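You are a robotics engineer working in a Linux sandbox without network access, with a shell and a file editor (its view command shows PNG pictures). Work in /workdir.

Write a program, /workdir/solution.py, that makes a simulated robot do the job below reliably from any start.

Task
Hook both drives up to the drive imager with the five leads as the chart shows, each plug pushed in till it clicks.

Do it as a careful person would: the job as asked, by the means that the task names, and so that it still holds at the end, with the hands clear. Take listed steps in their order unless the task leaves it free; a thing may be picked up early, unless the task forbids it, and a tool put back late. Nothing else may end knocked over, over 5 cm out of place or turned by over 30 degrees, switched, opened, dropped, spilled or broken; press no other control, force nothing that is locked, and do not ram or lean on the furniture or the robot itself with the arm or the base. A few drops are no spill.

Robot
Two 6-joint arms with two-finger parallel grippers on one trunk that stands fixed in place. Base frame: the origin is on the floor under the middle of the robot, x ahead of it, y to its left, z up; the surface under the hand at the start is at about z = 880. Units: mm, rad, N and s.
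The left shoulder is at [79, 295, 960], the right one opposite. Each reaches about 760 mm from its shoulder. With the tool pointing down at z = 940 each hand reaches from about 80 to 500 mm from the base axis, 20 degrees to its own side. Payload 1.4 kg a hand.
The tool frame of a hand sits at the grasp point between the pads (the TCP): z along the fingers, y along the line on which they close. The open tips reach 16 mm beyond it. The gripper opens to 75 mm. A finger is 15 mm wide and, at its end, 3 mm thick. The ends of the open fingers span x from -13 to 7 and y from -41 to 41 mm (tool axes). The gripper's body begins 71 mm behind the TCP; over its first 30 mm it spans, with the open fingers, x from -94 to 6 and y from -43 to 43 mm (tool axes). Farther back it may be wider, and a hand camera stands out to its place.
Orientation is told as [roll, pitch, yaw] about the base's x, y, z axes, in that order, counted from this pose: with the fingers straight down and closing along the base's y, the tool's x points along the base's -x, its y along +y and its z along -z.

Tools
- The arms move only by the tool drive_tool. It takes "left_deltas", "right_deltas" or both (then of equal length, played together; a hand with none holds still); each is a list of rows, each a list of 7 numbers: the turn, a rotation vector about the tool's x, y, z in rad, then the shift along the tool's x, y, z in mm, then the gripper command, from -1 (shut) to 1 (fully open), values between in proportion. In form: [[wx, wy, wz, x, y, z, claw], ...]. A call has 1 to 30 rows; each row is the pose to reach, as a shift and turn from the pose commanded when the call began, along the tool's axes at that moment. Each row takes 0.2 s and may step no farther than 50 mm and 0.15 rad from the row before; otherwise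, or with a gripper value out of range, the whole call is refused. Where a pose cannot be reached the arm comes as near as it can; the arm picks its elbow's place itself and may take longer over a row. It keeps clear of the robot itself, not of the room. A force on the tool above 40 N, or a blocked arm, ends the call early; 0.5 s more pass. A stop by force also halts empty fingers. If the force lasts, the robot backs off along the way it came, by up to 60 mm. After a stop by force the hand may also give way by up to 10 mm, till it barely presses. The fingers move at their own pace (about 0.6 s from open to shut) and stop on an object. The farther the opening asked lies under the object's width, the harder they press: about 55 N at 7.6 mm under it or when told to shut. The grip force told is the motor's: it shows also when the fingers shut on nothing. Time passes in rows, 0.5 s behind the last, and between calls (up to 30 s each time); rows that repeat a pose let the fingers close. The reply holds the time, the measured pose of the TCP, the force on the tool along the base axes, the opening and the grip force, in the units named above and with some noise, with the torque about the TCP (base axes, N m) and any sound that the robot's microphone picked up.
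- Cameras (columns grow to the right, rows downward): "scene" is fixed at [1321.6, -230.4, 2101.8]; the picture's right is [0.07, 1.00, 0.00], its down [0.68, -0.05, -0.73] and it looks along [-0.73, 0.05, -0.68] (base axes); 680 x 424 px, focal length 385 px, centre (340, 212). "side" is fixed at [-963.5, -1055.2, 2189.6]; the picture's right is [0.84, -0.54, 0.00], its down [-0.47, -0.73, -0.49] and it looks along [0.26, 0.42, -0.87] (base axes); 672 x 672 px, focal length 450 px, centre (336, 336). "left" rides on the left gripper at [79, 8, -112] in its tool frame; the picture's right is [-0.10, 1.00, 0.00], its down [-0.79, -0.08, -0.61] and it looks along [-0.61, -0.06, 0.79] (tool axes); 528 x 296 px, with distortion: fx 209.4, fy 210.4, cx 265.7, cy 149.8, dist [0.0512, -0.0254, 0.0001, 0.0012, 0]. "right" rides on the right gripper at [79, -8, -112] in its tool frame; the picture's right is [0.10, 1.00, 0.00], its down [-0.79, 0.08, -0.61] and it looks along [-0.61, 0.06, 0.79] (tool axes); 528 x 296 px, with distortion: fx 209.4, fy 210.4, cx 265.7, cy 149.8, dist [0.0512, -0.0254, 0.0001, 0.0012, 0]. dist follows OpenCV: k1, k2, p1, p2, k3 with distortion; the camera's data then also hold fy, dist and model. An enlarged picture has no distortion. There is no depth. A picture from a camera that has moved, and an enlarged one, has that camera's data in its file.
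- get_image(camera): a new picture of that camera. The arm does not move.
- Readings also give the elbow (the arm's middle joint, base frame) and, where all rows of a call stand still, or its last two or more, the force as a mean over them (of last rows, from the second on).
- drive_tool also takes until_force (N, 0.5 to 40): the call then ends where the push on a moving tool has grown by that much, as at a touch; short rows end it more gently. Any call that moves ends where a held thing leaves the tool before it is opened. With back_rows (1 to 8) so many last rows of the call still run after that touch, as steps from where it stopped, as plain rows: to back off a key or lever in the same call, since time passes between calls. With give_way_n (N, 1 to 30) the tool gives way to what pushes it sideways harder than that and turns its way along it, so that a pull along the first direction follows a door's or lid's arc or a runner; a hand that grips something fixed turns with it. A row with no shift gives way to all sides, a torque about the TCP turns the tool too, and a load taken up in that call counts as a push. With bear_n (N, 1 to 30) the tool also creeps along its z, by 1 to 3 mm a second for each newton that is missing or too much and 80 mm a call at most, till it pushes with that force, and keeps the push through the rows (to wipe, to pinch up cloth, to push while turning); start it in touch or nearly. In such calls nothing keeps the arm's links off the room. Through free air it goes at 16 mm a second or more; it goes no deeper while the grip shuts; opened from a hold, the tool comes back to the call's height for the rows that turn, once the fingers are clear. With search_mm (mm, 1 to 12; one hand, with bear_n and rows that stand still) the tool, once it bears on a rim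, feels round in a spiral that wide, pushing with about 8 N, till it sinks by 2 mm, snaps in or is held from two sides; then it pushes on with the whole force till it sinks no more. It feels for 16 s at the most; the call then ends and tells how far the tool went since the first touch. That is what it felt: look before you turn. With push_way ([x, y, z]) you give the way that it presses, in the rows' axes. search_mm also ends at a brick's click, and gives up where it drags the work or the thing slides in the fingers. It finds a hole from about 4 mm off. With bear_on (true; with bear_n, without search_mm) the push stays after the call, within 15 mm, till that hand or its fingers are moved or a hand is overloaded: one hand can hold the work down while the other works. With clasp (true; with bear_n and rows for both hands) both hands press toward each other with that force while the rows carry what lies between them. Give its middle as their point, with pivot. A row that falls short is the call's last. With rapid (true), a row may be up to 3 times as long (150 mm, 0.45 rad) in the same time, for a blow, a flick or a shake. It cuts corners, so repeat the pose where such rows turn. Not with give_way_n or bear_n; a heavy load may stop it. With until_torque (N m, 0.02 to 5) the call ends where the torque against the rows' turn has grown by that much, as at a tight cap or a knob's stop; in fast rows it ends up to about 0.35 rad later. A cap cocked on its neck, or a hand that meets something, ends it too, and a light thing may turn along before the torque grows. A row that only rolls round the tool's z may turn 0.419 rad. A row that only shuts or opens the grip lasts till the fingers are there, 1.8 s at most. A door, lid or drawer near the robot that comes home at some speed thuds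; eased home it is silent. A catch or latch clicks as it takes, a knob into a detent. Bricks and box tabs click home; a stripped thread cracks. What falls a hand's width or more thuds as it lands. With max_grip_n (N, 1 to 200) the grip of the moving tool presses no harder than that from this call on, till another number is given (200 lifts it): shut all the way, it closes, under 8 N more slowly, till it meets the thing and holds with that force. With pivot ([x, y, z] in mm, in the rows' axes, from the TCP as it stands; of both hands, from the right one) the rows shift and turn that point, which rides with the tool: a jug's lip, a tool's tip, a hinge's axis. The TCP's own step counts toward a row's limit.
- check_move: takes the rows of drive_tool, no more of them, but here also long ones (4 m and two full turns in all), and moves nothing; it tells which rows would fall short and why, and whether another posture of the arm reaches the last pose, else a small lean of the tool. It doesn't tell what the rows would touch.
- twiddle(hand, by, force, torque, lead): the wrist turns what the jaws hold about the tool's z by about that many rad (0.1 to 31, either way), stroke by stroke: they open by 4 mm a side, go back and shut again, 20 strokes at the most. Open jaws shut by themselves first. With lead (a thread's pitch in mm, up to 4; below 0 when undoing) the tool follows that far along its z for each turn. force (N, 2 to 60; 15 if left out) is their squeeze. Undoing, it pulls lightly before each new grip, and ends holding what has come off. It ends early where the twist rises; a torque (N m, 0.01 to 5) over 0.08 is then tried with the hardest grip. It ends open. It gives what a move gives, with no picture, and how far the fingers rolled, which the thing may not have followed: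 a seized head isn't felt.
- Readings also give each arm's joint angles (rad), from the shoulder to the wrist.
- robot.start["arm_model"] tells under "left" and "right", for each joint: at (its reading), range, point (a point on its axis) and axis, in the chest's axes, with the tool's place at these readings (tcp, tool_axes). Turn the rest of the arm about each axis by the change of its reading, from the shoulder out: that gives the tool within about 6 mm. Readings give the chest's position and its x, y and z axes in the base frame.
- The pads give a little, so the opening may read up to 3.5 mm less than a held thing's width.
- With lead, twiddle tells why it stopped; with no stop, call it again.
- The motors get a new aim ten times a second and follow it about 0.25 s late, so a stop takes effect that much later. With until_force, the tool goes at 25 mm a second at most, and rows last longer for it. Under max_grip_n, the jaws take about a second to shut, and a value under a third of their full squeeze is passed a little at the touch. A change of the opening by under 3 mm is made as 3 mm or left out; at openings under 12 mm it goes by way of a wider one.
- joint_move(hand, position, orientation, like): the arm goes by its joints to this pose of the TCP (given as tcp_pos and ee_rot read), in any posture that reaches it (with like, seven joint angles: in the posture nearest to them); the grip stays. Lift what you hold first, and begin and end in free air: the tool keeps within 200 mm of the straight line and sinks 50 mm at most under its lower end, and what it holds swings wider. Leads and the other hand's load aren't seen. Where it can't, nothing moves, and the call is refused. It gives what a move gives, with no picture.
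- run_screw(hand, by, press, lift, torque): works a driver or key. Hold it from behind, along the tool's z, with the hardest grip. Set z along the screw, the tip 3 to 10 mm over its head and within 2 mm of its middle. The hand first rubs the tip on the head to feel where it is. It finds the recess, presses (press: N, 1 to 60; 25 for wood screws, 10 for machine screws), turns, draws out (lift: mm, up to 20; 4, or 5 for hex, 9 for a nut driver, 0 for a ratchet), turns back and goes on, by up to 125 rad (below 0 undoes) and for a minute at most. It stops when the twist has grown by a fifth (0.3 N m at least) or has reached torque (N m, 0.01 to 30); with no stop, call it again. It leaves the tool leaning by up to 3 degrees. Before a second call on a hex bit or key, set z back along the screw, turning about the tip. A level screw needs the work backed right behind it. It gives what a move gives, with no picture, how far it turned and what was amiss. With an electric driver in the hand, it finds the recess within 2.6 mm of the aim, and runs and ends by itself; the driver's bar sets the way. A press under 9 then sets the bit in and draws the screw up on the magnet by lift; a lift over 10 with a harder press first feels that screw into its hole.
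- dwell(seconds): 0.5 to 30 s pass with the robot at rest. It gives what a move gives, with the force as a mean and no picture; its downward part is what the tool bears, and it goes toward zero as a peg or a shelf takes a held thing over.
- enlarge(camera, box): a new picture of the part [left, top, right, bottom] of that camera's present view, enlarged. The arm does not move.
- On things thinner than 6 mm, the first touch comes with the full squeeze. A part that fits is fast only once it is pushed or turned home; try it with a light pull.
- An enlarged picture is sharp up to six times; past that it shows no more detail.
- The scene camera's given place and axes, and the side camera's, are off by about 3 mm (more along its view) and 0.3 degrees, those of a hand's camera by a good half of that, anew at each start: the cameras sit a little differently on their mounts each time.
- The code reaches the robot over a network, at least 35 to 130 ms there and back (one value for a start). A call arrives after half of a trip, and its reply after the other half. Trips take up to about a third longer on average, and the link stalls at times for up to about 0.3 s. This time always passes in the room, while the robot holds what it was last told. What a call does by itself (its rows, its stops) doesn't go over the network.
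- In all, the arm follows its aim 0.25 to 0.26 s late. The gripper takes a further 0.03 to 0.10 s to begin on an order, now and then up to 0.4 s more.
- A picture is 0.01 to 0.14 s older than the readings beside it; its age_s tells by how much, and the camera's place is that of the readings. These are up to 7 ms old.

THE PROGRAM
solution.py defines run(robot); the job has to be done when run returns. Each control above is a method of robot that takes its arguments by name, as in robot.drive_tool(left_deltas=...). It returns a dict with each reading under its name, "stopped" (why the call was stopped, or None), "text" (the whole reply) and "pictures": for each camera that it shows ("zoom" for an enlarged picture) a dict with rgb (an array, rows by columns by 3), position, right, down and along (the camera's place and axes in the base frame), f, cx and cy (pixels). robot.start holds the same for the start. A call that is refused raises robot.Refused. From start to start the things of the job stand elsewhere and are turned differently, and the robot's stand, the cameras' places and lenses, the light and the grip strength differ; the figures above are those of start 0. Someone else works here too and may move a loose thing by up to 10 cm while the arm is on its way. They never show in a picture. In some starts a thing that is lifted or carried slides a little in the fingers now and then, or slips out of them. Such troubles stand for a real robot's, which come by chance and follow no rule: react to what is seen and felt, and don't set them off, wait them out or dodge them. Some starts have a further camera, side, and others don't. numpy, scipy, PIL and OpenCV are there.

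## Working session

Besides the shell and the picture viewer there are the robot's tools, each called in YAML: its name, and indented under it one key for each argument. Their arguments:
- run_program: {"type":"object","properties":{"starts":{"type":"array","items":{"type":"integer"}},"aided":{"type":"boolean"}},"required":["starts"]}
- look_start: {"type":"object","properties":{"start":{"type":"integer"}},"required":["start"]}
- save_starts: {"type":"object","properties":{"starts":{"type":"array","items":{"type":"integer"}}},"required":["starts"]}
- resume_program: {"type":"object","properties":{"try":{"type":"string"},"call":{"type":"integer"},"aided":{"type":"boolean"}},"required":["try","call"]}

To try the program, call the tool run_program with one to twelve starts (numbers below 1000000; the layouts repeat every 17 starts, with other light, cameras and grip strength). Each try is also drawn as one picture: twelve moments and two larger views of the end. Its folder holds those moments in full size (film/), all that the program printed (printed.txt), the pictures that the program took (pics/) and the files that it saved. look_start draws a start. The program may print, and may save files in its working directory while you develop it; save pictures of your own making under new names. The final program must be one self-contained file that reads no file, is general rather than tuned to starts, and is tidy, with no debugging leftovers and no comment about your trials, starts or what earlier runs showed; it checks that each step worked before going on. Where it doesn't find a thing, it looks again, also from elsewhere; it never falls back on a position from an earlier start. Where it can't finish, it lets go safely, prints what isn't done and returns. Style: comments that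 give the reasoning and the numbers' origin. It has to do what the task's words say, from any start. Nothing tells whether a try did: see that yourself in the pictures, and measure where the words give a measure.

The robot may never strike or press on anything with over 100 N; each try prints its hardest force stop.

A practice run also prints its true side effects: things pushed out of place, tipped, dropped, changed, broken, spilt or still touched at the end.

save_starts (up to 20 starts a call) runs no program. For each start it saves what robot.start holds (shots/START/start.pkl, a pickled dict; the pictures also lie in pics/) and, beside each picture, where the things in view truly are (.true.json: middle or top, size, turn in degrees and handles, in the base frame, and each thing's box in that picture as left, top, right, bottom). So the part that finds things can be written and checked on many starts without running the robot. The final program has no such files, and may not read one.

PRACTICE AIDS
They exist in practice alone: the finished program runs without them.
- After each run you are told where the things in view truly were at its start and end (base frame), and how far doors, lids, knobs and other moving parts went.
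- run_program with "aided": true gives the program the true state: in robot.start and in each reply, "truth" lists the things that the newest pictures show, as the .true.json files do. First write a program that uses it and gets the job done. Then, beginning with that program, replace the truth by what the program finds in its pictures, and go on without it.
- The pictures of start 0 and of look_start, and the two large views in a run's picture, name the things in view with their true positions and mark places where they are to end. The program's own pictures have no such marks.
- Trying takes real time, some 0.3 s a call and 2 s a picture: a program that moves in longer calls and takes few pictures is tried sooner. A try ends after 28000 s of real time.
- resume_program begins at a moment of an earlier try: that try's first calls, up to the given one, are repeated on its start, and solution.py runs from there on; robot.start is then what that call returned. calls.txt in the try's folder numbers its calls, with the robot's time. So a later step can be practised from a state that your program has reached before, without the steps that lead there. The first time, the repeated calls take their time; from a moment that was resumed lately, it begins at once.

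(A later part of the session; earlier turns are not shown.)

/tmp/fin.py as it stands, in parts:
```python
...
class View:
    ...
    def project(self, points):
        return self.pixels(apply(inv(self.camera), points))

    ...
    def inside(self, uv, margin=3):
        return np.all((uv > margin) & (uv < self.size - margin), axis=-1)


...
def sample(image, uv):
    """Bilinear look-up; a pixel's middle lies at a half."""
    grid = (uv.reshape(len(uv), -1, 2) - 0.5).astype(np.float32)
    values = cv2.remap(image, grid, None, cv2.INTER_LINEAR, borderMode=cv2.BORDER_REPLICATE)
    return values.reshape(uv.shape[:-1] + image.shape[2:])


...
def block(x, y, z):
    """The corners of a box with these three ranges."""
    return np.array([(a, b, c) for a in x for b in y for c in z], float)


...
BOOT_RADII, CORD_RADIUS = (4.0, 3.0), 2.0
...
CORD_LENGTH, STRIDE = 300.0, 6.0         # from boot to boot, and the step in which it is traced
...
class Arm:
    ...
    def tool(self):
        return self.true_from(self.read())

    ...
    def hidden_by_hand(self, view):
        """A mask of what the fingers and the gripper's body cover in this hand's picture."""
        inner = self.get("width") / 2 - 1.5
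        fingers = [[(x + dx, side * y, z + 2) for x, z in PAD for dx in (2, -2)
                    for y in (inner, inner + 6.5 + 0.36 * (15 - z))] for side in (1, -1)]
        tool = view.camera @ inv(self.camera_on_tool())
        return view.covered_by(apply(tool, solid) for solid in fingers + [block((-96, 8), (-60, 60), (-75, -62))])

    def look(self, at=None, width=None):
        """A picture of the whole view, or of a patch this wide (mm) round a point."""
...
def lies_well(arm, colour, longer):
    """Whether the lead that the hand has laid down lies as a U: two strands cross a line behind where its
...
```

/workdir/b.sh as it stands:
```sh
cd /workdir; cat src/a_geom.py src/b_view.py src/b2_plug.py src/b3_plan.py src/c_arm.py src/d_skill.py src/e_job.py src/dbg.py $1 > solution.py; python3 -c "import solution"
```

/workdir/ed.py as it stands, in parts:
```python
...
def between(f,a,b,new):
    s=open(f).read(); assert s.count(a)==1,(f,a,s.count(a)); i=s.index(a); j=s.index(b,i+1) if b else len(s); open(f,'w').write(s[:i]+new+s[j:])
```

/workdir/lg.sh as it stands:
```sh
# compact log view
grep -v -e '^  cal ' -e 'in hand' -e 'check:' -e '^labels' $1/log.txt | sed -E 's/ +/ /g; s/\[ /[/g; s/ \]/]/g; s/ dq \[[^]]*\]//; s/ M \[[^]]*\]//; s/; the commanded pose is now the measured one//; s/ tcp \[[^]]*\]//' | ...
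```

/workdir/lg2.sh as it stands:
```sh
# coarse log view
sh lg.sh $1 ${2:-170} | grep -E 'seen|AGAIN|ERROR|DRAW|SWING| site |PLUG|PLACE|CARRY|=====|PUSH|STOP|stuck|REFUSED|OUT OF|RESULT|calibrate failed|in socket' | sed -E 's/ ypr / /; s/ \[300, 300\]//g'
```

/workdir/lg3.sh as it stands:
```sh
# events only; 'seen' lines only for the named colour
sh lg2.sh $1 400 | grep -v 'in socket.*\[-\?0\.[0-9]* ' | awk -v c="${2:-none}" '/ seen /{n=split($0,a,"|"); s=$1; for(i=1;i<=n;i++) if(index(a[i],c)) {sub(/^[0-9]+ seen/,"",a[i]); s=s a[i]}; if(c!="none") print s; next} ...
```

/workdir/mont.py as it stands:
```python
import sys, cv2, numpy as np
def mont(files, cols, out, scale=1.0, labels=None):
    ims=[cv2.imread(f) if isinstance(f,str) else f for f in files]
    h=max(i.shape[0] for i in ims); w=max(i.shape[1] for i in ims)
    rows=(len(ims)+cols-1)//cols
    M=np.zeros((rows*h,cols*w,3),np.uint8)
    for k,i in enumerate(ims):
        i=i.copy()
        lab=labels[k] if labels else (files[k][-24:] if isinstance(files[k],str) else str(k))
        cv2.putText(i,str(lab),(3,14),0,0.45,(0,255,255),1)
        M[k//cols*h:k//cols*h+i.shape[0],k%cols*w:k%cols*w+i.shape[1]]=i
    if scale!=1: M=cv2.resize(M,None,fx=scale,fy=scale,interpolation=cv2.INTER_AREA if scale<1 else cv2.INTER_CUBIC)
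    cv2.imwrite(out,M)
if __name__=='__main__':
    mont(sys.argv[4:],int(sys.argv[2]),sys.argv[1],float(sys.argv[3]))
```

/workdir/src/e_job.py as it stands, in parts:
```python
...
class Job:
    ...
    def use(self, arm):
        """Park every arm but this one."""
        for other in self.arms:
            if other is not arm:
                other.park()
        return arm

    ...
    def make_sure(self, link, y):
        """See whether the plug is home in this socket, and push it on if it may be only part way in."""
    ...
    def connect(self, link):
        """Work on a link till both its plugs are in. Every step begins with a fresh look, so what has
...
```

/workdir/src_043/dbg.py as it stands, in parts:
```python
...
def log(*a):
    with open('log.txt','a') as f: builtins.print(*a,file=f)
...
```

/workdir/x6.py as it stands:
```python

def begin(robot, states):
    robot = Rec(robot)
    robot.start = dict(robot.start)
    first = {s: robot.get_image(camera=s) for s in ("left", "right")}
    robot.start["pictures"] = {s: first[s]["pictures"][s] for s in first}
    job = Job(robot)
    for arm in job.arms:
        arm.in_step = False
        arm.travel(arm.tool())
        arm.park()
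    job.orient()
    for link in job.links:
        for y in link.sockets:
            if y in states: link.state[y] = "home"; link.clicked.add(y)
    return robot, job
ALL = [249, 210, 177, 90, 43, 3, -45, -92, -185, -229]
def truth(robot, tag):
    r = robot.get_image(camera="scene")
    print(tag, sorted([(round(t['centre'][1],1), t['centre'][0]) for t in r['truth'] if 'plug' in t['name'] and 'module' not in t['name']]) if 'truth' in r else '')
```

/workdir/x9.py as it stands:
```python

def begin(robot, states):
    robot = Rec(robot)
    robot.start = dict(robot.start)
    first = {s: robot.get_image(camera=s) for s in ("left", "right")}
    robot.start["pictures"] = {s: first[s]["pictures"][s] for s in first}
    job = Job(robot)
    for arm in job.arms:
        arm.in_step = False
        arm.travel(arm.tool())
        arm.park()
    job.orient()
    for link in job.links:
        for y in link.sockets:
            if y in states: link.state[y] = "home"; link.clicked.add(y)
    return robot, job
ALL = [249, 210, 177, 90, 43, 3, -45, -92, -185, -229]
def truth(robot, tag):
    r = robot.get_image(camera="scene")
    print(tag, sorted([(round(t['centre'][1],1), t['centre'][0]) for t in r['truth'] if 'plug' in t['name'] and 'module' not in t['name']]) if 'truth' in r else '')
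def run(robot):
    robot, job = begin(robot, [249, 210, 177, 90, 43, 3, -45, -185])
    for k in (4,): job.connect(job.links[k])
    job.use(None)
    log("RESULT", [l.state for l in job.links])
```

```bash
cd /workdir; cat > x7.py <<'E'
def run(robot):
    robot, job = begin(robot, [249, 210, 177, 90, 43, 3, -45, -185])
    job.make_sure(job.links[4], -229)
    for k in (4,): job.connect(job.links[k])
    job.use(None)
    log("RESULT", [l.state for l in job.links])
E
cat x6.py x7.py > x9.py; sh b.sh x9.py; sed -n 412,424p runs/052_start205/calls.txt
```

```text
412 599.1 s drive_tool
413 601.1 s drive_tool
414 601.1 s enlarge
415 601.2 s enlarge
416 602.7 s drive_tool
417 602.8 s enlarge
418 605.2 s drive_tool
419 607.4 s drive_tool
420 607.4 s enlarge
421 607.6 s enlarge
422 609.2 s drive_tool
423 609.3 s enlarge
424 612.9 s drive_tool
```

resume_program:
  try: "052_start205"
  call: 707

```text
start 205: the program ran to its end; ended at 1304 s after 224 calls; force stops 0; side effects: none; picture: runs/055_start205/film.png
truly, at the start (base frame, mm): red data lead middle [283.0, -25.0, 743.0]; red data plug middle [379.0, -31.0, 745.0], turned -110.0 degrees; red data plug middle [359.0, -84.0, 745.0], turned -110.0 degrees; yellow power lead middle [358.0, 404.0, 743.0]; yellow power plug middle [449.0, 370.0, 745.0], turned -127.0 degrees; yellow power plug middle [415.0, 325.0, 745.0], turned -127.0 degrees; green serial lead middle [287.0, 68.0, 743.0]; green serial plug middle [379.0, 98.0, 745.0], turned -88.0 degrees; green serial plug middle [380.0, 42.0, 745.0], turned -88.0 degrees; yellow power lead middle [463.0, -304.0, 743.0]; yellow power plug middle [556.0, -278.0, 745.0], turned -91.0 degrees; yellow power plug middle [555.0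, -334.0, 745.0], turned -91.0 degrees; blue data lead middle [286.0, 173.0, 743.0]; blue data plug middle [379.0, 197.0, 745.0], turned -92.0 degrees; blue data plug middle [377.0, 141.0, 745.0], turned -92.0 degrees
truly, at the end (base frame, mm): red data lead middle [383.0, 192.0, 758.0]; red data plug middle [466.0, 275.0, 776.0], turned -89.0 degrees; red data plug middle [466.0, 108.0, 776.0], turned -91.0 degrees; yellow power lead middle [380.0, 234.0, 758.0]; yellow power plug middle [463.0, 314.0, 775.0], turned -90.0 degrees; yellow power plug middle [466.0, 155.0, 776.0], turned -90.0 degrees; green serial lead middle [384.0, 154.0, 758.0]; green serial plug middle [466.0, 242.0, 776.0], turned -90.0 degrees; green serial plug middle [466.0, 68.0, 776.0], turned -90.0 degrees; yellow power lead middle [357.0, -8.0, 753.0]; yellow power plug middle [466.0, 20.0, 776.0], turned -90.0 degrees; yellow power plug middle [418.0, -93.0, 747.0], turned -121.0 degrees; blue data lead middle [380.0, -89.0, 761.0]; blue data plug middle [466.0, -27.0, 776.0], turned -90.0 degrees; blue data plug middle [466.0, -164.0, 776.0], turned -91.0 degrees; laser printer plug middle [630.0, -483.0, 1000.0], turned 0.0 degrees
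```

```bash
cd /workdir; sh lg3.sh runs/055_start205 blue 150; grep -E "in slit|strands|higher" runs/055_start205/log.txt | cut -c1-150
```

```text
32 blue (-135,-354,-21) (-151,-297,47) [108, 90]
37 blue (-135,-354,-21) (-151,-297,47) [108, 90]
47 blue (-135,-353,-21) (-152,-296,47) [108, 90]
PLUG blue [-152 -296 5] [47 -1 -8] to -92 right tilt 0
67 blue (-134,-354,-21) (-150,-299,47) [108, 102]
72 blue (-134,-354,-21) (-150,-299,47) [108, 102]
82 blue (-135,-353,-21) (-151,-298,47) [108, 90]
PLUG blue [-151 -298 5] [47 -2 -4] to -92 right tilt 0
103 blue (-134,-355,-21) (-149,-301,45) [108, 102]
108 blue (-134,-355,-21) (-149,-301,45) [108, 102]
118 blue (-135,-353,-21) (-149,-299,45) [108, 90]
CARRY blue [-142 -326] by right at [-230 -297] longer 210 to -270 cost 298 323
154 blue (-109,-263,40) (-207,-376,-98)
CARRY blue [-158 -319] by right at [-225 -258] longer 150 to -282 cost 0 28
182 blue (-72,-301,27) (-80,-276,-8)
PLUG blue [-80 -276 5] [-8 -0 -4] to -92 right tilt 0
204 blue (-70,-227,-26) [300]
PLUG blue [-70 -227 5] [-26 1 2] to -229 right tilt 0
RESULT [{177: 'home', 3: 'home'}, {210: 'home', 43: 'home'}, {249: 'home', 90: 'home'}, {-45: 'home', -185: 'home'}, {-92: 'home', -229: 'home'}]
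   strands 1 over the edge 0
   strands 1 over the edge 0
   strands 1 over the edge 0
   strands 2 over the edge 0
```

View /workdir/runs/055_start205/film.png

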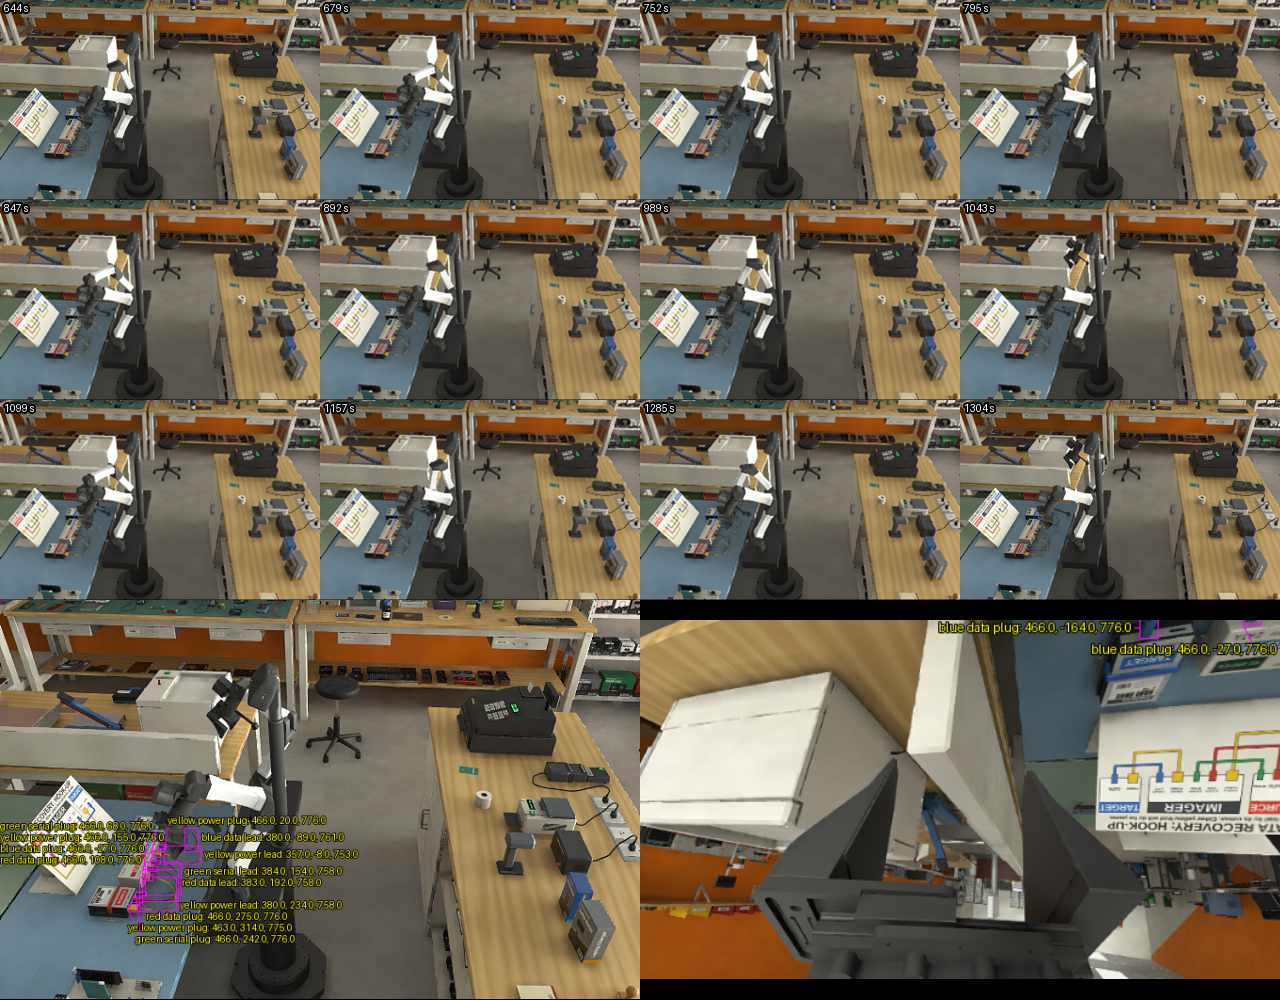

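```bash
cd /workdir; sh lg.sh runs/055_start205 150 | grep -B12 -A3 strands | cut -c1-150 | head -60; cat pic.py
```

```text
89 shut right [-157.5 -305. 17.9] [46.1 -29.2 -0.3] cmd-read [-0.9 -0.6 -1.6] F [-1.3 -1.1 1.7] w 16.6 59.9 
103 seen blue (-134,-355,-21) (-149,-301,45) [108, 102]
108 seen blue (-134,-355,-21) (-149,-301,45) [108, 102]
118 seen blue (-135,-353,-21) (-149,-299,45) [108, 90]
CARRY blue [-142.38 -326.85] by right at [-230.18 -297.11] longer 210.0 lean 0.0 to -270.0 cost 298 323
 cord offset [0. 3.] 0.92
 short -0.7 [0.98 -1.1] F [-1.1 -1. 1.4]
 short -0.7 [0.78 -0.7] F [-1.2 -0.5 4.4]
 short -0.9 [0.89 -0.8] F [-1.4 -0.6 6.7]
129 down right [-229.8 -294.1 15.1] [124.1 0. -0.] cmd-read [-0.6 -0.4 -3.4] F [-1.4 -0.6 6.7] w 21.7 0.0 
130 shut right [-228.4 -293. 14.9] [124.1 0. -0.3] cmd-read [-2.1 -1.5 -3.2] F [-1. -0.3 8.2] w 1.8 60.1 
133 laid right [-202.6 -276.7 22.3] [90.1 -0.3 -0.3] cmd-read [-1.5 -1.3 -1.4] F [0.9 0.5 0.4] w 1.8 60.0 
 strands 1 over the edge 0
136 laid right [-201.1 -277.1 22.1] [90.1 -0.3 -0.3] cmd-read [-3. -0.8 -1.1] F [0.5 -1.2 1.4] w 1.8 60.2 
 strands 1 over the edge 0
139 laid right [-200.2 -276.3 22.1] [90.1 -0.4 -0.4] cmd-read [-3.9 -1.6 -1.1] F [0.5 -0.2 1.] w 1.8 60.0 
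 strands 1 over the edge 0
154 seen blue (-109,-263,40) (-207,-376,-98) [300, 300]
CARRY blue [-158.47 -319.75] by right at [-225.6 -258.02] longer 150.0 lean 0.0 to -282.0 cost 0 28
 cord offset [4. 14.] 0.63
 short -0.7 [-2.06 -0.5] F [-1.2 -0.7 1.2]
 short -1.0 [-1.86 -0.3] F [-0.5 -1.6 4.2]
 short -1.0 [-1.86 -0.5] F [-0.6 -1.3 6.6]
163 down right [-222.8 -243.7 15.] [51.7 -0.1 -0.1] cmd-read [-1.1 -0.3 -4.7] F [-0.6 -1.3 6.6] w 22.4 0.0 
164 shut right [-222.4 -243.4 14.9] [51.7 -0.2 -0.2] cmd-read [-1.5 -0.6 -4.6] F [0.6 -0.9 6.2] w 2.0 60.4 
167 laid right [-220. -289.2 21.3] [90. -0.3 -0.2] cmd-read [-2. -0.8 -0.3] F [0.6 0.1 0.2] w 1.9 59.7 
 strands 2 over the edge 0
182 seen blue (-72,-301,27) (-80,-276,-8) [300, 300]
PLUG blue [-80.9 -276.9 5.3] ypr [-8.7 -0.7 -4.3] to -92 right tilt 0.5
 hover [-84.1 -273.6 4.7] ypr [-6.8 0.4 0.9] 0.9811320754716981
import sys,glob,json,re,os
from mont import mont
import subprocess
def pics(run):
    # map call number -> zoom picture
    R=[json.loads(l) for l in open(run+'/rec.jsonl')]
    calls=[r['n'] for r in R if r['call']=='enlarge']
    files=sorted(glob.glob(run+'/pics/*_zoom.png'),key=lambda f:int(os.path.basename(f).split('_')[0]))
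    return dict(zip(calls,files))
if __name__=='__main__':
    run=sys.argv[1]; m=pics(run); fs=[]
    for a in sys.argv[4:]:
        if a.startswith('p'): fs.append(f'{run}/plan{int(a[1:]):03d}.png')
        else: fs.append(m[min(c for c in m if c>=int(a))])
    print(fs)
    subprocess.run(['python3','mont.py','v/m.png',sys.argv[2],sys.argv[3],*fs])
```

```bash
cd /workdir; python3 pic.py runs/055_start205 2 1.2 134 137 140 168
```

```text
['runs/055_start205/pics/902_zoom.png', 'runs/055_start205/pics/905_zoom.png', 'runs/055_start205/pics/908_zoom.png', 'runs/055_start205/pics/937_zoom.png']
```

View /workdir/v/m.png

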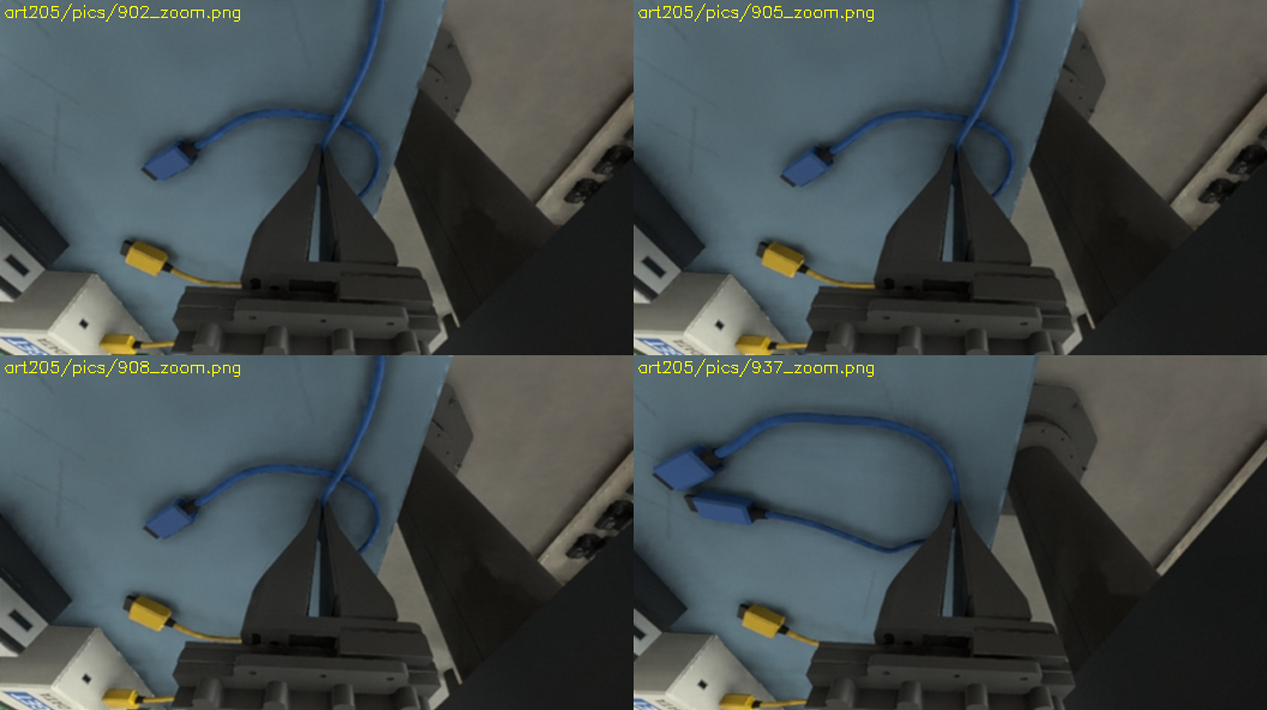

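```bash
cd /workdir; cat > /tmp/e5.py <<'E'
from ed import *
between('src/d_skill.py','def lies_well','def carry','''def lies_well(arm, colour, longer):
    """Whether a strip of 14 mm at the front edge shows none of the cord (60 square mm) that the hand has
    laid down, and whether a lead that is held near its middle lies as a U: with two strands across a line
    behind where the plug of its shorter end should be."""
    def seen(xs, half):
        uv = view.project(block(xs, arm.tool()[1, 3] + np.arange(-half, half), (CORD_RADIUS,)))
        return (view.inside(uv) & (sample(found, uv) > 0.5)).reshape(len(xs), -1)

    view, uneven = arm.look(), longer - CORD_LENGTH / 2
    found = view.maps[colour] * (1 - arm.hidden_by_hand(view))
    strands = ndimage.label(seen(np.arange(-2, 3) - 120 - 1.1 * uneven, 100).any(0))[1]
    log("   strands", strands, "uneven", uneven, "over the edge", seen(np.arange(-256, -242), 130).sum())  #dbg
    return (strands >= 2 or uneven > 30) and seen(np.arange(-256, -242), 130).sum() < 30


''')
E
PYTHONPATH=. python3 /tmp/e5.py; sh b.sh; python3 final.py /tmp/fin.py
```

```text
undefined set()
unused []
unused attrs []
1909 lines; 0 over 120
```

run_program:
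  starts: [215,216,217,218,219,220,221,222,223,241,225,226]

```text
start 215: the program ran to its end; ended at 969 s after 747 calls; force stops 0; side effects: none; picture: runs/056_start215/film.png
truly, at the start (base frame, mm): red data lead middle [347.0, -117.0, 743.0]; red data plug middle [426.0, -62.0, 745.0], turned -73.0 degrees; red data plug middle [443.0, -116.0, 745.0], turned -73.0 degrees; yellow power lead middle [453.0, 338.0, 743.0]; yellow power plug middle [525.0, 402.0, 745.0], turned -65.0 degrees; yellow power plug middle [548.0, 351.0, 745.0], turned -65.0 degrees; green serial lead middle [324.0, 62.0, 743.0]; green serial plug middle [416.0, 34.0, 745.0], turned -124.0 degrees; green serial plug middle [385.0, -12.0, 745.0], turned -123.0 degrees; yellow power lead middle [488.0, -351.0, 743.0]; yellow power plug middle [569.0, -298.0, 745.0], turned -73.0 degrees; yellow power plug middle [585.0, -351.0, 745.0], turned -73.0 degrees; blue data lead middle [293.0, 80.0, 744.0]; blue data plug middle [358.0, 151.0, 745.0], turned -58.0 degrees; blue data plug middle [387.0, 104.0, 746.0], turned -60.0 degrees; laser printer cord middle [584.0, -616.0, 937.0]
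truly, at the end (base frame, mm): red data lead middle [382.0, 142.0, 758.0]; red data plug middle [466.0, 225.0, 776.0], turned -90.0 degrees; red data plug middle [466.0, 58.0, 776.0], turned -91.0 degrees; yellow power lead middle [381.0, 184.0, 758.0]; yellow power plug middle [466.0, 264.0, 776.0], turned -90.0 degrees; yellow power plug middle [465.0, 105.0, 776.0], turned -91.0 degrees; green serial lead middle [384.0, 104.0, 757.0]; green serial plug middle [466.0, 192.0, 775.0], turned -89.0 degrees; green serial plug middle [466.0, 18.0, 776.0], turned -90.0 degrees; yellow power lead middle [398.0, -96.0, 770.0]; yellow power plug middle [466.0, -31.0, 775.0], turned 91.0 degrees; yellow power plug middle [466.0, -170.0, 775.0], turned 90.0 degrees; blue data lead middle [379.0, -145.0, 759.0]; blue data plug middle [466.0, -77.0, 776.0], turned -90.0 degrees; blue data plug middle [466.0, -214.0, 776.0], turned -91.0 degrees; plug-in power module middle [320.0, 573.0, 763.0], turned -90.0 degrees
All ten plugs are home.

start 216: the program ran to its end; ended at 628 s after 451 calls; force stops 1, the hardest at 40 N; side effects: none; picture: runs/056_start216/film.png
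truly, at the start (base frame, mm): red data lead middle [321.0, -119.0, 743.0]; red data plug middle [393.0, -54.0, 745.0], turned -65.0 degrees; red data plug middle [417.0, -105.0, 745.0], turned -65.0 degrees; yellow power lead middle [580.0, 410.0, 743.0]; yellow power plug middle [674.0, 390.0, 745.0], turned -119.0 degrees; yellow power plug middle [647.0, 341.0, 745.0], turned -119.0 degrees; green serial lead middle [339.0, 31.0, 743.0]; green serial plug middle [434.0, 43.0, 745.0], turned -99.0 degrees; green serial plug middle [425.0, -12.0, 745.0], turned -99.0 degrees; yellow power lead middle [361.0, -298.0, 743.0]; yellow power plug middle [439.0, -241.0, 745.0], turned -70.0 degrees; yellow power plug middle [458.0, -293.0, 745.0], turned -70.0 degrees; blue data lead middle [308.0, 128.0, 743.0]; blue data plug middle [395.0, 170.0, 745.0], turned -81.0 degrees; blue data plug middle [404.0, 114.0, 745.0], turned -81.0 degrees
truly, at the end (base frame, mm): red data lead middle [382.0, 141.0, 759.0]; red data plug middle [466.0, 225.0, 776.0], turned -89.0 degrees; red data plug middle [466.0, 58.0, 776.0], turned -90.0 degrees; yellow power lead middle [382.0, 184.0, 759.0]; yellow power plug middle [466.0, 264.0, 775.0], turned -90.0 degrees; green serial lead middle [384.0, 105.0, 757.0]; green serial plug middle [466.0, 192.0, 775.0], turned -90.0 degrees; green serial plug middle [466.0, 18.0, 776.0], turned -90.0 degrees; yellow power lead middle [379.0, -100.0, 758.0]; yellow power plug middle [465.0, -31.0, 776.0], turned -89.0 degrees; yellow power plug middle [466.0, -170.0, 776.0], turned -90.0 degrees; blue data lead middle [378.0, -145.0, 760.0]; blue data plug middle [466.0, -77.0, 775.0], turned -89.0 degrees; blue data plug middle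 [466.0, -214.0, 776.0], turned -90.0 degrees; plug-in power module middle [320.0, 573.0, 763.0], turned -90.0 degrees; laser printer plug middle [630.0, -533.0, 1000.0], turned 0.0 degrees
All ten plugs are home.

start 217: the program ran to its end; ended at 626 s after 480 calls; force stops 0; side effects: none; picture: runs/056_start217/film.png
truly, at the start (base frame, mm): red data lead middle [316.0, -176.0, 743.0]; red data plug middle [409.0, -153.0, 745.0], turned -93.0 degrees; red data plug middle [406.0, -209.0, 745.0], turned -93.0 degrees; yellow power lead middle [631.0, 270.0, 743.0]; yellow power plug middle [713.0, 238.0, 745.0], turned -113.0 degrees; yellow power plug middle [691.0, 187.0, 745.0], turned -113.0 degrees; green serial lead middle [297.0, -45.0, 743.0]; green serial plug middle [393.0, -33.0, 745.0], turned -99.0 degrees; green serial plug middle [383.0, -88.0, 745.0], turned -100.0 degrees; yellow power lead middle [411.0, -402.0, 743.0]; yellow power plug middle [496.0, -357.0, 745.0], turned -79.0 degrees; yellow power plug middle [507.0, -412.0, 745.0], turned -79.0 degrees; blue data lead middle [338.0, 34.0, 743.0]; blue data plug middle [431.0, 60.0, 745.0], turned -90.0 degrees; blue data plug middle [430.0, 4.0, 745.0], turned -91.0 degrees; plug-in power module middle [320.0, 523.0, 763.0], turned -90.0 degrees
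truly, at the end (base frame, mm): red data lead middle [383.0, 90.0, 758.0]; red data plug middle [466.0, 175.0, 776.0], turned -89.0 degrees; red data plug middle [466.0, 8.0, 776.0], turned -91.0 degrees; yellow power lead middle [383.0, 146.0, 758.0]; yellow power plug middle [466.0, 214.0, 775.0], turned -90.0 degrees; yellow power plug middle [466.0, 55.0, 775.0], turned -90.0 degrees; green serial lead middle [384.0, 55.0, 757.0]; green serial plug middle [466.0, 142.0, 776.0], turned -90.0 degrees; green serial plug middle [466.0, -32.0, 776.0], turned -90.0 degrees; yellow power lead middle [380.0, -151.0, 758.0]; yellow power plug middle [466.0, -80.0, 776.0], turned -90.0 degrees; yellow power plug middle [466.0, -220.0, 776.0], turned -90.0 degrees; blue data lead middle [379.0, -195.0, 759.0]; blue data plug middle [466.0, -127.0, 776.0], turned -90.0 degrees; blue data plug middle [466.0, -264.0, 776.0], turned -90.0 degrees; plug-in power module middle [320.0, 523.0, 763.0], turned -90.0 degrees
All ten plugs are home.

start 218: the program ran to its end; ended at 662 s after 515 calls; force stops 0; side effects: none; picture: runs/056_start218/film.png
truly, at the start (base frame, mm): red data lead middle [303.0, -152.0, 743.0]; red data plug middle [394.0, -120.0, 745.0], turned -87.0 degrees; red data plug middle [396.0, -176.0, 745.0], turned -87.0 degrees; yellow power lead middle [534.0, 341.0, 743.0]; yellow power plug middle [621.0, 383.0, 745.0], turned -81.0 degrees; yellow power plug middle [630.0, 328.0, 745.0], turned -81.0 degrees; green serial lead middle [347.0, -21.0, 743.0]; green serial plug middle [440.0, 3.0, 745.0], turned -92.0 degrees; green serial plug middle [438.0, -53.0, 745.0], turned -92.0 degrees; yellow power lead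 middle [484.0, -412.0, 743.0]; yellow power plug middle [577.0, -387.0, 745.0], turned -92.0 degrees; yellow power plug middle [575.0, -443.0, 745.0], turned -92.0 degrees; blue data lead middle [348.0, 123.0, 743.0]; blue data plug middle [439.0, 153.0, 745.0], turned -88.0 degrees; blue data plug middle [441.0, 97.0, 745.0], turned -88.0 degrees; plug-in power module middle [320.0, 523.0, 763.0], turned -90.0 degrees
truly, at the end (base frame, mm): red data lead middle [382.0, 91.0, 760.0]; red data plug middle [466.0, 175.0, 776.0], turned -89.0 degrees; yellow power lead middle [380.0, 135.0, 761.0]; yellow power plug middle [466.0, 214.0, 776.0], turned -90.0 degrees; yellow power plug middle [465.0, 55.0, 775.0], turned -91.0 degrees; green serial lead middle [383.0, 53.0, 759.0]; green serial plug middle [465.0, 141.0, 776.0], turned -88.0 degrees; green serial plug middle [466.0, -32.0, 776.0], turned -90.0 degrees; yellow power lead middle [379.0, -151.0, 758.0]; blue data lead middle [378.0, -195.0, 759.0]; blue data plug middle [466.0, -127.0, 776.0], turned -90.0 degrees; blue data plug middle [466.0, -264.0, 776.0], turned -90.0 degrees; plug-in power module middle [320.0, 523.0, 763.0], turned -90.0 degrees; slim graphics card middle [465.0, 520.0, 783.0], turned -90.0 degrees
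All ten plugs are home.

start 219: the program ran to its end; ended at 689 s after 498 calls; force stops 0; side effects: none; picture: runs/056_start219/film.png
truly, at the start (base frame, mm): red data lead middle [289.0, 91.0, 744.0]; red data plug middle [384.0, 114.0, 746.0], turned -93.0 degrees; red data plug middle [378.0, 58.0, 745.0], turned -92.0 degrees; yellow power lead middle [615.0, 457.0, 743.0]; yellow power plug middle [708.0, 482.0, 745.0], turned -92.0 degrees; yellow power plug middle [707.0, 426.0, 745.0], turned -92.0 degrees; green serial lead middle [355.0, 107.0, 743.0]; green serial plug middle [440.0, 151.0, 745.0], turned -79.0 degrees; green serial plug middle [451.0, 96.0, 745.0], turned -79.0 degrees; yellow power lead middle [438.0, -264.0, 743.0]; yellow power plug middle [527.0, -226.0, 745.0], turned -83.0 degrees; yellow power plug middle [533.0, -281.0, 745.0], turned -83.0 degrees; blue data lead middle [391.0, 277.0, 743.0]; blue data plug middle [477.0, 321.0, 745.0], turned -79.0 degrees; blue data plug middle [487.0, 266.0, 745.0], turned -79.0 degrees; plug-in power module middle [370.0, 673.0, 763.0], turned -90.0 degrees
truly, at the end (base frame, mm): red data lead middle [433.0, 243.0, 758.0]; red data plug middle [516.0, 324.0, 776.0], turned -89.0 degrees; red data plug middle [516.0, 158.0, 776.0], turned -91.0 degrees; yellow power lead middle [431.0, 284.0, 760.0]; yellow power plug middle [516.0, 364.0, 776.0], turned -90.0 degrees; yellow power plug middle [516.0, 205.0, 776.0], turned -91.0 degrees; green serial lead middle [434.0, 205.0, 757.0]; green serial plug middle [516.0, 292.0, 775.0], turned -90.0 degrees; green serial plug middle [516.0, 118.0, 776.0], turned -91.0 degrees; yellow power lead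 middle [429.0, 0.0, 758.0]; yellow power plug middle [516.0, 70.0, 776.0], turned -90.0 degrees; yellow power plug middle [515.0, -70.0, 776.0], turned -92.0 degrees; blue data lead middle [428.0, -44.0, 760.0]; blue data plug middle [516.0, 23.0, 776.0], turned -90.0 degrees; blue data plug middle [516.0, -114.0, 776.0], turned -90.0 degrees
All ten plugs are home.

start 220: the program ran to its end; ended at 808 s after 595 calls; force stops 0; side effects: none; picture: runs/056_start220/film.png
truly, at the start (base frame, mm): red data lead middle [252.0, -16.0, 743.0]; red data plug middle [346.0, 6.0, 745.0], turned -94.0 degrees; red data plug middle [343.0, -50.0, 745.0], turned -94.0 degrees; yellow power lead middle [352.0, 465.0, 743.0]; yellow power plug middle [449.0, 471.0, 745.0], turned -104.0 degrees; yellow power plug middle [436.0, 416.0, 745.0], turned -104.0 degrees; green serial lead middle [339.0, 67.0, 743.0]; green serial plug middle [435.0, 93.0, 745.0], turned -95.0 degrees; green serial plug middle [431.0, 38.0, 745.0], turned -95.0 degrees; yellow power lead middle [392.0, -338.0, 743.0]; yellow power plug middle [457.0, -267.0, 745.0], turned -59.0 degrees; yellow power plug middle [486.0, -315.0, 745.0], turned -59.0 degrees; blue data lead middle [236.0, 94.0, 742.0]; blue data plug middle [327.0, 122.0, 745.0], turned -90.0 degrees; blue data plug middle [329.0, 66.0, 746.0], turned -91.0 degrees
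truly, at the end (base frame, mm): red data lead middle [383.0, 188.0, 761.0]; red data plug middle [466.0, 275.0, 776.0], turned -89.0 degrees; red data plug middle [466.0, 108.0, 776.0], turned -91.0 degrees; yellow power lead middle [380.0, 234.0, 764.0]; yellow power plug middle [466.0, 314.0, 776.0], turned -90.0 degrees; yellow power plug middle [466.0, 155.0, 776.0], turned -90.0 degrees; green serial lead middle [383.0, 152.0, 760.0]; green serial plug middle [466.0, 242.0, 776.0], turned -90.0 degrees; green serial plug middle [466.0, 68.0, 776.0], turned -90.0 degrees; yellow power lead middle [381.0, -46.0, 761.0]; yellow power plug middle [466.0, 20.0, 776.0], turned -89.0 degrees; yellow power plug middle [466.0, -120.0, 776.0], turned -90.0 degrees; blue data lead middle [378.0, -96.0, 766.0]; blue data plug middle [466.0, -164.0, 776.0], turned 90.0 degrees; blue data plug middle [466.0, -27.0, 776.0], turned 90.0 degrees; laser printer cord middle [584.0, -566.0, 937.0]
All ten plugs are home.

start 221: the program ran to its end; ended at 596 s after 456 calls; force stops 1, the hardest at 40 N; side effects: none; picture: runs/056_start221/film.png
truly, at the start (base frame, mm): red data lead middle [343.0, -98.0, 743.0]; red data plug middle [401.0, -21.0, 745.0], turned -54.0 degrees; red data plug middle [434.0, -66.0, 745.0], turned -54.0 degrees; yellow power lead middle [353.0, 335.0, 743.0]; yellow power plug middle [445.0, 365.0, 745.0], turned -89.0 degrees; yellow power plug middle [446.0, 309.0, 745.0], turned -89.0 degrees; green serial lead middle [287.0, 84.0, 743.0]; green serial plug middle [383.0, 95.0, 745.0], turned -100.0 degrees; green serial plug middle [373.0, 40.0, 745.0], turned -100.0 degrees; yellow power lead middle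 [618.0, -260.0, 743.0]; yellow power plug middle [686.0, -191.0, 745.0], turned -61.0 degrees; yellow power plug middle [713.0, -240.0, 745.0], turned -61.0 degrees; blue data lead middle [309.0, 179.0, 743.0]; blue data plug middle [401.0, 209.0, 745.0], turned -89.0 degrees; blue data plug middle [402.0, 153.0, 745.0], turned -89.0 degrees; plug-in power module middle [320.0, 624.0, 763.0], turned -90.0 degrees
truly, at the end (base frame, mm): red data lead middle [382.0, 192.0, 759.0]; red data plug middle [466.0, 275.0, 776.0], turned -89.0 degrees; red data plug middle [466.0, 108.0, 776.0], turned -91.0 degrees; yellow power lead middle [381.0, 235.0, 758.0]; yellow power plug middle [466.0, 314.0, 775.0], turned -90.0 degrees; yellow power plug middle [466.0, 155.0, 776.0], turned -91.0 degrees; green serial lead middle [384.0, 155.0, 758.0]; green serial plug middle [466.0, 242.0, 776.0], turned -90.0 degrees; green serial plug middle [466.0, 68.0, 776.0], turned -90.0 degrees; yellow power lead middle [379.0, -50.0, 759.0]; yellow power plug middle [466.0, 20.0, 776.0], turned -90.0 degrees; yellow power plug middle [466.0, -120.0, 776.0], turned -90.0 degrees; blue data lead middle [378.0, -95.0, 760.0]; blue data plug middle [466.0, -27.0, 776.0], turned -90.0 degrees; blue data plug middle [466.0, -164.0, 776.0], turned -90.0 degrees
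All ten plugs are home.

start 222: the program ran to its end; ended at 823 s after 581 calls; force stops 0; side effects: none; picture: runs/056_start222/film.png
truly, at the start (base frame, mm): red data lead middle [283.0, -25.0, 743.0]; red data plug middle [379.0, -31.0, 745.0], turned -110.0 degrees; red data plug middle [359.0, -84.0, 745.0], turned -110.0 degrees; yellow power lead middle [358.0, 404.0, 743.0]; yellow power plug middle [449.0, 370.0, 745.0], turned -127.0 degrees; yellow power plug middle [415.0, 325.0, 745.0], turned -127.0 degrees; green serial lead middle [287.0, 68.0, 743.0]; green serial plug middle [379.0, 98.0, 745.0], turned -88.0 degrees; green serial plug middle [380.0, 42.0, 745.0], turned -88.0 degrees; yellow power lead middle [463.0, -304.0, 743.0]; yellow power plug middle [556.0, -278.0, 745.0], turned -91.0 degrees; yellow power plug middle [555.0, -334.0, 745.0], turned -91.0 degrees; blue data lead middle [286.0, 173.0, 743.0]; blue data plug middle [379.0, 197.0, 745.0], turned -92.0 degrees; blue data plug middle [377.0, 141.0, 745.0], turned -92.0 degrees
truly, at the end (base frame, mm): red data lead middle [382.0, 191.0, 760.0]; red data plug middle [466.0, 275.0, 776.0], turned -90.0 degrees; red data plug middle [466.0, 108.0, 776.0], turned -91.0 degrees; yellow power lead middle [381.0, 235.0, 760.0]; yellow power plug middle [466.0, 314.0, 775.0], turned -90.0 degrees; yellow power plug middle [466.0, 155.0, 775.0], turned -90.0 degrees; green serial lead middle [384.0, 154.0, 758.0]; green serial plug middle [466.0, 242.0, 775.0], turned -90.0 degrees; green serial plug middle [466.0, 68.0, 776.0], turned -90.0 degrees; yellow power lead middle [380.0, -51.0, 758.0]; yellow power plug middle [466.0, 20.0,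 776.0], turned -90.0 degrees; yellow power plug middle [466.0, -120.0, 776.0], turned -90.0 degrees; blue data lead middle [378.0, -95.0, 760.0]; blue data plug middle [466.0, -27.0, 776.0], turned -90.0 degrees; blue data plug middle [466.0, -164.0, 776.0], turned -90.0 degrees; laser printer plug middle [630.0, -482.0, 1000.0], turned 0.0 degrees
All ten plugs are home.

start 223: the program ran to its end; ended at 638 s after 492 calls; force stops 0; side effects: none; picture: runs/056_start223/film.png
truly, at the start (base frame, mm): red data lead middle [400.0, -205.0, 743.0]; red data plug middle [495.0, -220.0, 745.0], turned -116.0 degrees; red data plug middle [471.0, -271.0, 745.0], turned -116.0 degrees; yellow power lead middle [520.0, 244.0, 743.0]; yellow power plug middle [601.0, 297.0, 745.0], turned -74.0 degrees; yellow power plug middle [616.0, 243.0, 745.0], turned -74.0 degrees; green serial lead middle [378.0, -95.0, 743.0]; green serial plug middle [460.0, -44.0, 745.0], turned -75.0 degrees; green serial plug middle [474.0, -99.0, 745.0], turned -75.0 degrees; yellow power lead middle [559.0, -458.0, 743.0]; yellow power plug middle [654.0, -437.0, 745.0], turned -94.0 degrees; yellow power plug middle [650.0, -493.0, 745.0], turned -94.0 degrees; blue data lead middle [358.0, 52.0, 743.0]; blue data plug middle [445.0, 94.0, 745.0], turned -81.0 degrees; blue data plug middle [454.0, 39.0, 745.0], turned -81.0 degrees; plug-in power module middle [370.0, 473.0, 763.0], turned -90.0 degrees
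truly, at the end (base frame, mm): red data lead middle [432.0, 42.0, 758.0]; red data plug middle [516.0, 125.0, 776.0], turned -90.0 degrees; red data plug middle [516.0, -42.0, 776.0], turned -91.0 degrees; yellow power lead middle [430.0, 85.0, 760.0]; yellow power plug middle [516.0, 164.0, 775.0], turned -90.0 degrees; yellow power plug middle [515.0, 5.0, 776.0], turned -91.0 degrees; green serial lead middle [433.0, 4.0, 757.0]; green serial plug middle [515.0, 92.0, 775.0], turned -89.0 degrees; green serial plug middle [516.0, -82.0, 776.0], turned -91.0 degrees; yellow power lead middle [429.0, -202.0, 760.0]; yellow power plug middle [516.0, -130.0, 776.0], turned -90.0 degrees; yellow power plug middle [516.0, -270.0, 776.0], turned -90.0 degrees; blue data lead middle [428.0, -245.0, 762.0]; blue data plug middle [516.0, -177.0, 776.0], turned -90.0 degrees; blue data plug middle [516.0, -314.0, 776.0], turned -91.0 degrees; plug-in power module middle [370.0, 473.0, 763.0], turned -90.0 degrees
All ten plugs are home.

start 241: the program ran to its end; ended at 793 s after 689 calls; force stops 0; side effects: wrig power b a on the floor; wrig power b b on the floor; picture: runs/056_start241/film.png
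truly, at the start (base frame, mm): red data lead middle [364.0, -42.0, 743.0]; red data plug middle [460.0, -49.0, 745.0], turned -111.0 degrees; red data plug middle [439.0, -102.0, 745.0], turned -111.0 degrees; yellow power lead middle [639.0, 427.0, 743.0]; yellow power plug middle [735.0, 420.0, 745.0], turned -110.0 degrees; yellow power plug middle [716.0, 368.0, 745.0], turned -110.0 degrees; green serial lead middle [358.0, 73.0, 744.0]; green serial plug middle [455.0, 75.0, 746.0], turned -106.0 degrees; green serial plug middle [438.0, 21.0, 745.0], turned -105.0 degrees; yellow power lead middle [676.0, -359.0, 742.0]; yellow power plug middle [736.0, -283.0, 745.0], turned -55.0 degrees; yellow power plug middle [768.0, -329.0, 745.0], turned -55.0 degrees; blue data lead middle [388.0, 104.0, 743.0]; blue data plug middle [447.0, 178.0, 745.0], turned -60.0 degrees; blue data plug middle [484.0, 132.0, 745.0], turned -57.0 degrees; laser printer cord middle [634.0, -566.0, 937.0]
truly, at the end (base frame, mm): red data lead middle [432.0, 192.0, 760.0]; red data plug middle [516.0, 275.0, 776.0], turned -90.0 degrees; red data plug middle [516.0, 108.0, 776.0], turned -91.0 degrees; yellow power lead middle [430.0, 235.0, 761.0]; yellow power plug middle [516.0, 314.0, 776.0], turned -90.0 degrees; yellow power plug middle [516.0, 155.0, 776.0], turned -90.0 degrees; green serial lead middle [433.0, 155.0, 759.0]; green serial plug middle [515.0, 242.0, 776.0], turned -90.0 degrees; green serial plug middle [516.0, 68.0, 776.0], turned -90.0 degrees; yellow power lead middle [138.0, -292.0, 10.0]; yellow power plug middle [199.0, -334.0, 5.0], turned 63.0 degrees; yellow power plug middle [135.0, -377.0, 6.0], turned -19.0 degrees; blue data lead middle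 [429.0, -95.0, 759.0]; blue data plug middle [516.0, -27.0, 776.0], turned -89.0 degrees; blue data plug middle [516.0, -164.0, 776.0], turned -90.0 degrees
Not done: the yellow lead is not in the imager target power socket.
Not done: the yellow lead is not in the target power socket.

start 225: the program ran to its end; ended at 654 s after 483 calls; force stops 0; side effects: none; picture: runs/056_start225/film.png
truly, at the start (base frame, mm): red data lead middle [333.0, -168.0, 743.0]; red data plug middle [406.0, -105.0, 745.0], turned -66.0 degrees; red data plug middle [428.0, -156.0, 745.0], turned -66.0 degrees; yellow power lead middle [431.0, 407.0, 743.0]; yellow power plug middle [527.0, 398.0, 745.0], turned -112.0 degrees; yellow power plug middle [506.0, 346.0, 745.0], turned -112.0 degrees; green serial lead middle [297.0, -6.0, 743.0]; green serial plug middle [368.0, 59.0, 745.0], turned -64.0 degrees; green serial plug middle [393.0, 9.0, 745.0], turned -64.0 degrees; yellow power lead middle [353.0, -267.0, 743.0]; yellow power plug middle [434.0, -215.0, 745.0], turned -74.0 degrees; yellow power plug middle [449.0, -268.0, 745.0], turned -74.0 degrees; blue data lead middle [281.0, 162.0, 743.0]; blue data plug middle [378.0, 169.0, 745.0], turned -103.0 degrees; blue data plug middle [366.0, 115.0, 745.0], turned -103.0 degrees
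truly, at the end (base frame, mm): red data lead middle [382.0, 141.0, 758.0]; red data plug middle [466.0, 225.0, 776.0], turned -90.0 degrees; red data plug middle [465.0, 59.0, 775.0], turned -92.0 degrees; yellow power lead middle [382.0, 184.0, 759.0]; yellow power plug middle [466.0, 264.0, 776.0], turned -91.0 degrees; yellow power plug middle [466.0, 105.0, 776.0], turned -90.0 degrees; green serial lead middle [384.0, 105.0, 758.0]; green serial plug middle [466.0, 192.0, 776.0], turned -90.0 degrees; green serial plug middle [466.0, 18.0, 776.0], turned -90.0 degrees; yellow power lead middle [379.0, -100.0, 758.0]; yellow power plug middle [466.0, -30.0, 776.0], turned -90.0 degrees; yellow power plug middle [466.0, -170.0, 776.0], turned -91.0 degrees; blue data lead middle [379.0, -144.0, 759.0]; blue data plug middle [466.0, -77.0, 776.0], turned -89.0 degrees; blue data plug middle [466.0, -214.0, 776.0], turned -90.0 degrees; plug-in power module middle [320.0, 573.0, 763.0], turned -90.0 degrees
All ten plugs are home.

start 226: the program ran to its end; ended at 1059 s after 751 calls; force stops 2, the hardest at 40 N; side effects: none; picture: runs/056_start226/film.png
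truly, at the start (base frame, mm): red data lead middle [304.0, -79.0, 743.0]; red data plug middle [400.0, -95.0, 745.0], turned -115.0 degrees; red data plug middle [375.0, -141.0, 745.0], turned -115.0 degrees; yellow power lead middle [401.0, 318.0, 743.0]; yellow power plug middle [475.0, 380.0, 745.0], turned -67.0 degrees; yellow power plug middle [497.0, 329.0, 745.0], turned -67.0 degrees; green serial lead middle [312.0, -8.0, 768.0]; green serial plug middle [392.0, 18.0, 746.0], turned -42.0 degrees; green serial plug middle [404.0, -30.0, 749.0], turned -15.0 degrees; yellow power lead middle [630.0, -330.0, 743.0]; yellow power plug middle [674.0, -238.0, 745.0], turned -70.0 degrees; yellow power plug middle [693.0, -291.0, 745.0], turned -70.0 degrees; blue data lead middle [336.0, 96.0, 743.0]; blue data plug middle [432.0, 105.0, 745.0], turned -101.0 degrees; blue data plug middle [421.0, 50.0, 745.0], turned -101.0 degrees
truly, at the end (base frame, mm): red data lead middle [383.0, 91.0, 758.0]; red data plug middle [466.0, 175.0, 776.0], turned -89.0 degrees; red data plug middle [466.0, 8.0, 776.0], turned -91.0 degrees; yellow power lead middle [382.0, 134.0, 759.0]; yellow power plug middle [466.0, 214.0, 776.0], turned -89.0 degrees; yellow power plug middle [466.0, 55.0, 776.0], turned -91.0 degrees; green serial lead middle [384.0, 55.0, 760.0]; green serial plug middle [466.0, -32.0, 776.0], turned 90.0 degrees; green serial plug middle [466.0, 142.0, 776.0], turned 90.0 degrees; yellow power lead middle [389.0, -174.0, 759.0]; yellow power plug middle [466.0, -80.0, 775.0], turned -89.0 degrees; yellow power plug middle [466.0, -220.0, 776.0], turned -90.0 degrees; blue data lead middle [379.0, -196.0, 758.0]; blue data plug middle [466.0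, -128.0, 776.0], turned -89.0 degrees; blue data plug middle [466.0, -264.0, 776.0], turned -90.0 degrees; plug-in power module middle [320.0, 523.0, 763.0], turned -90.0 degrees
All ten plugs are home.
```

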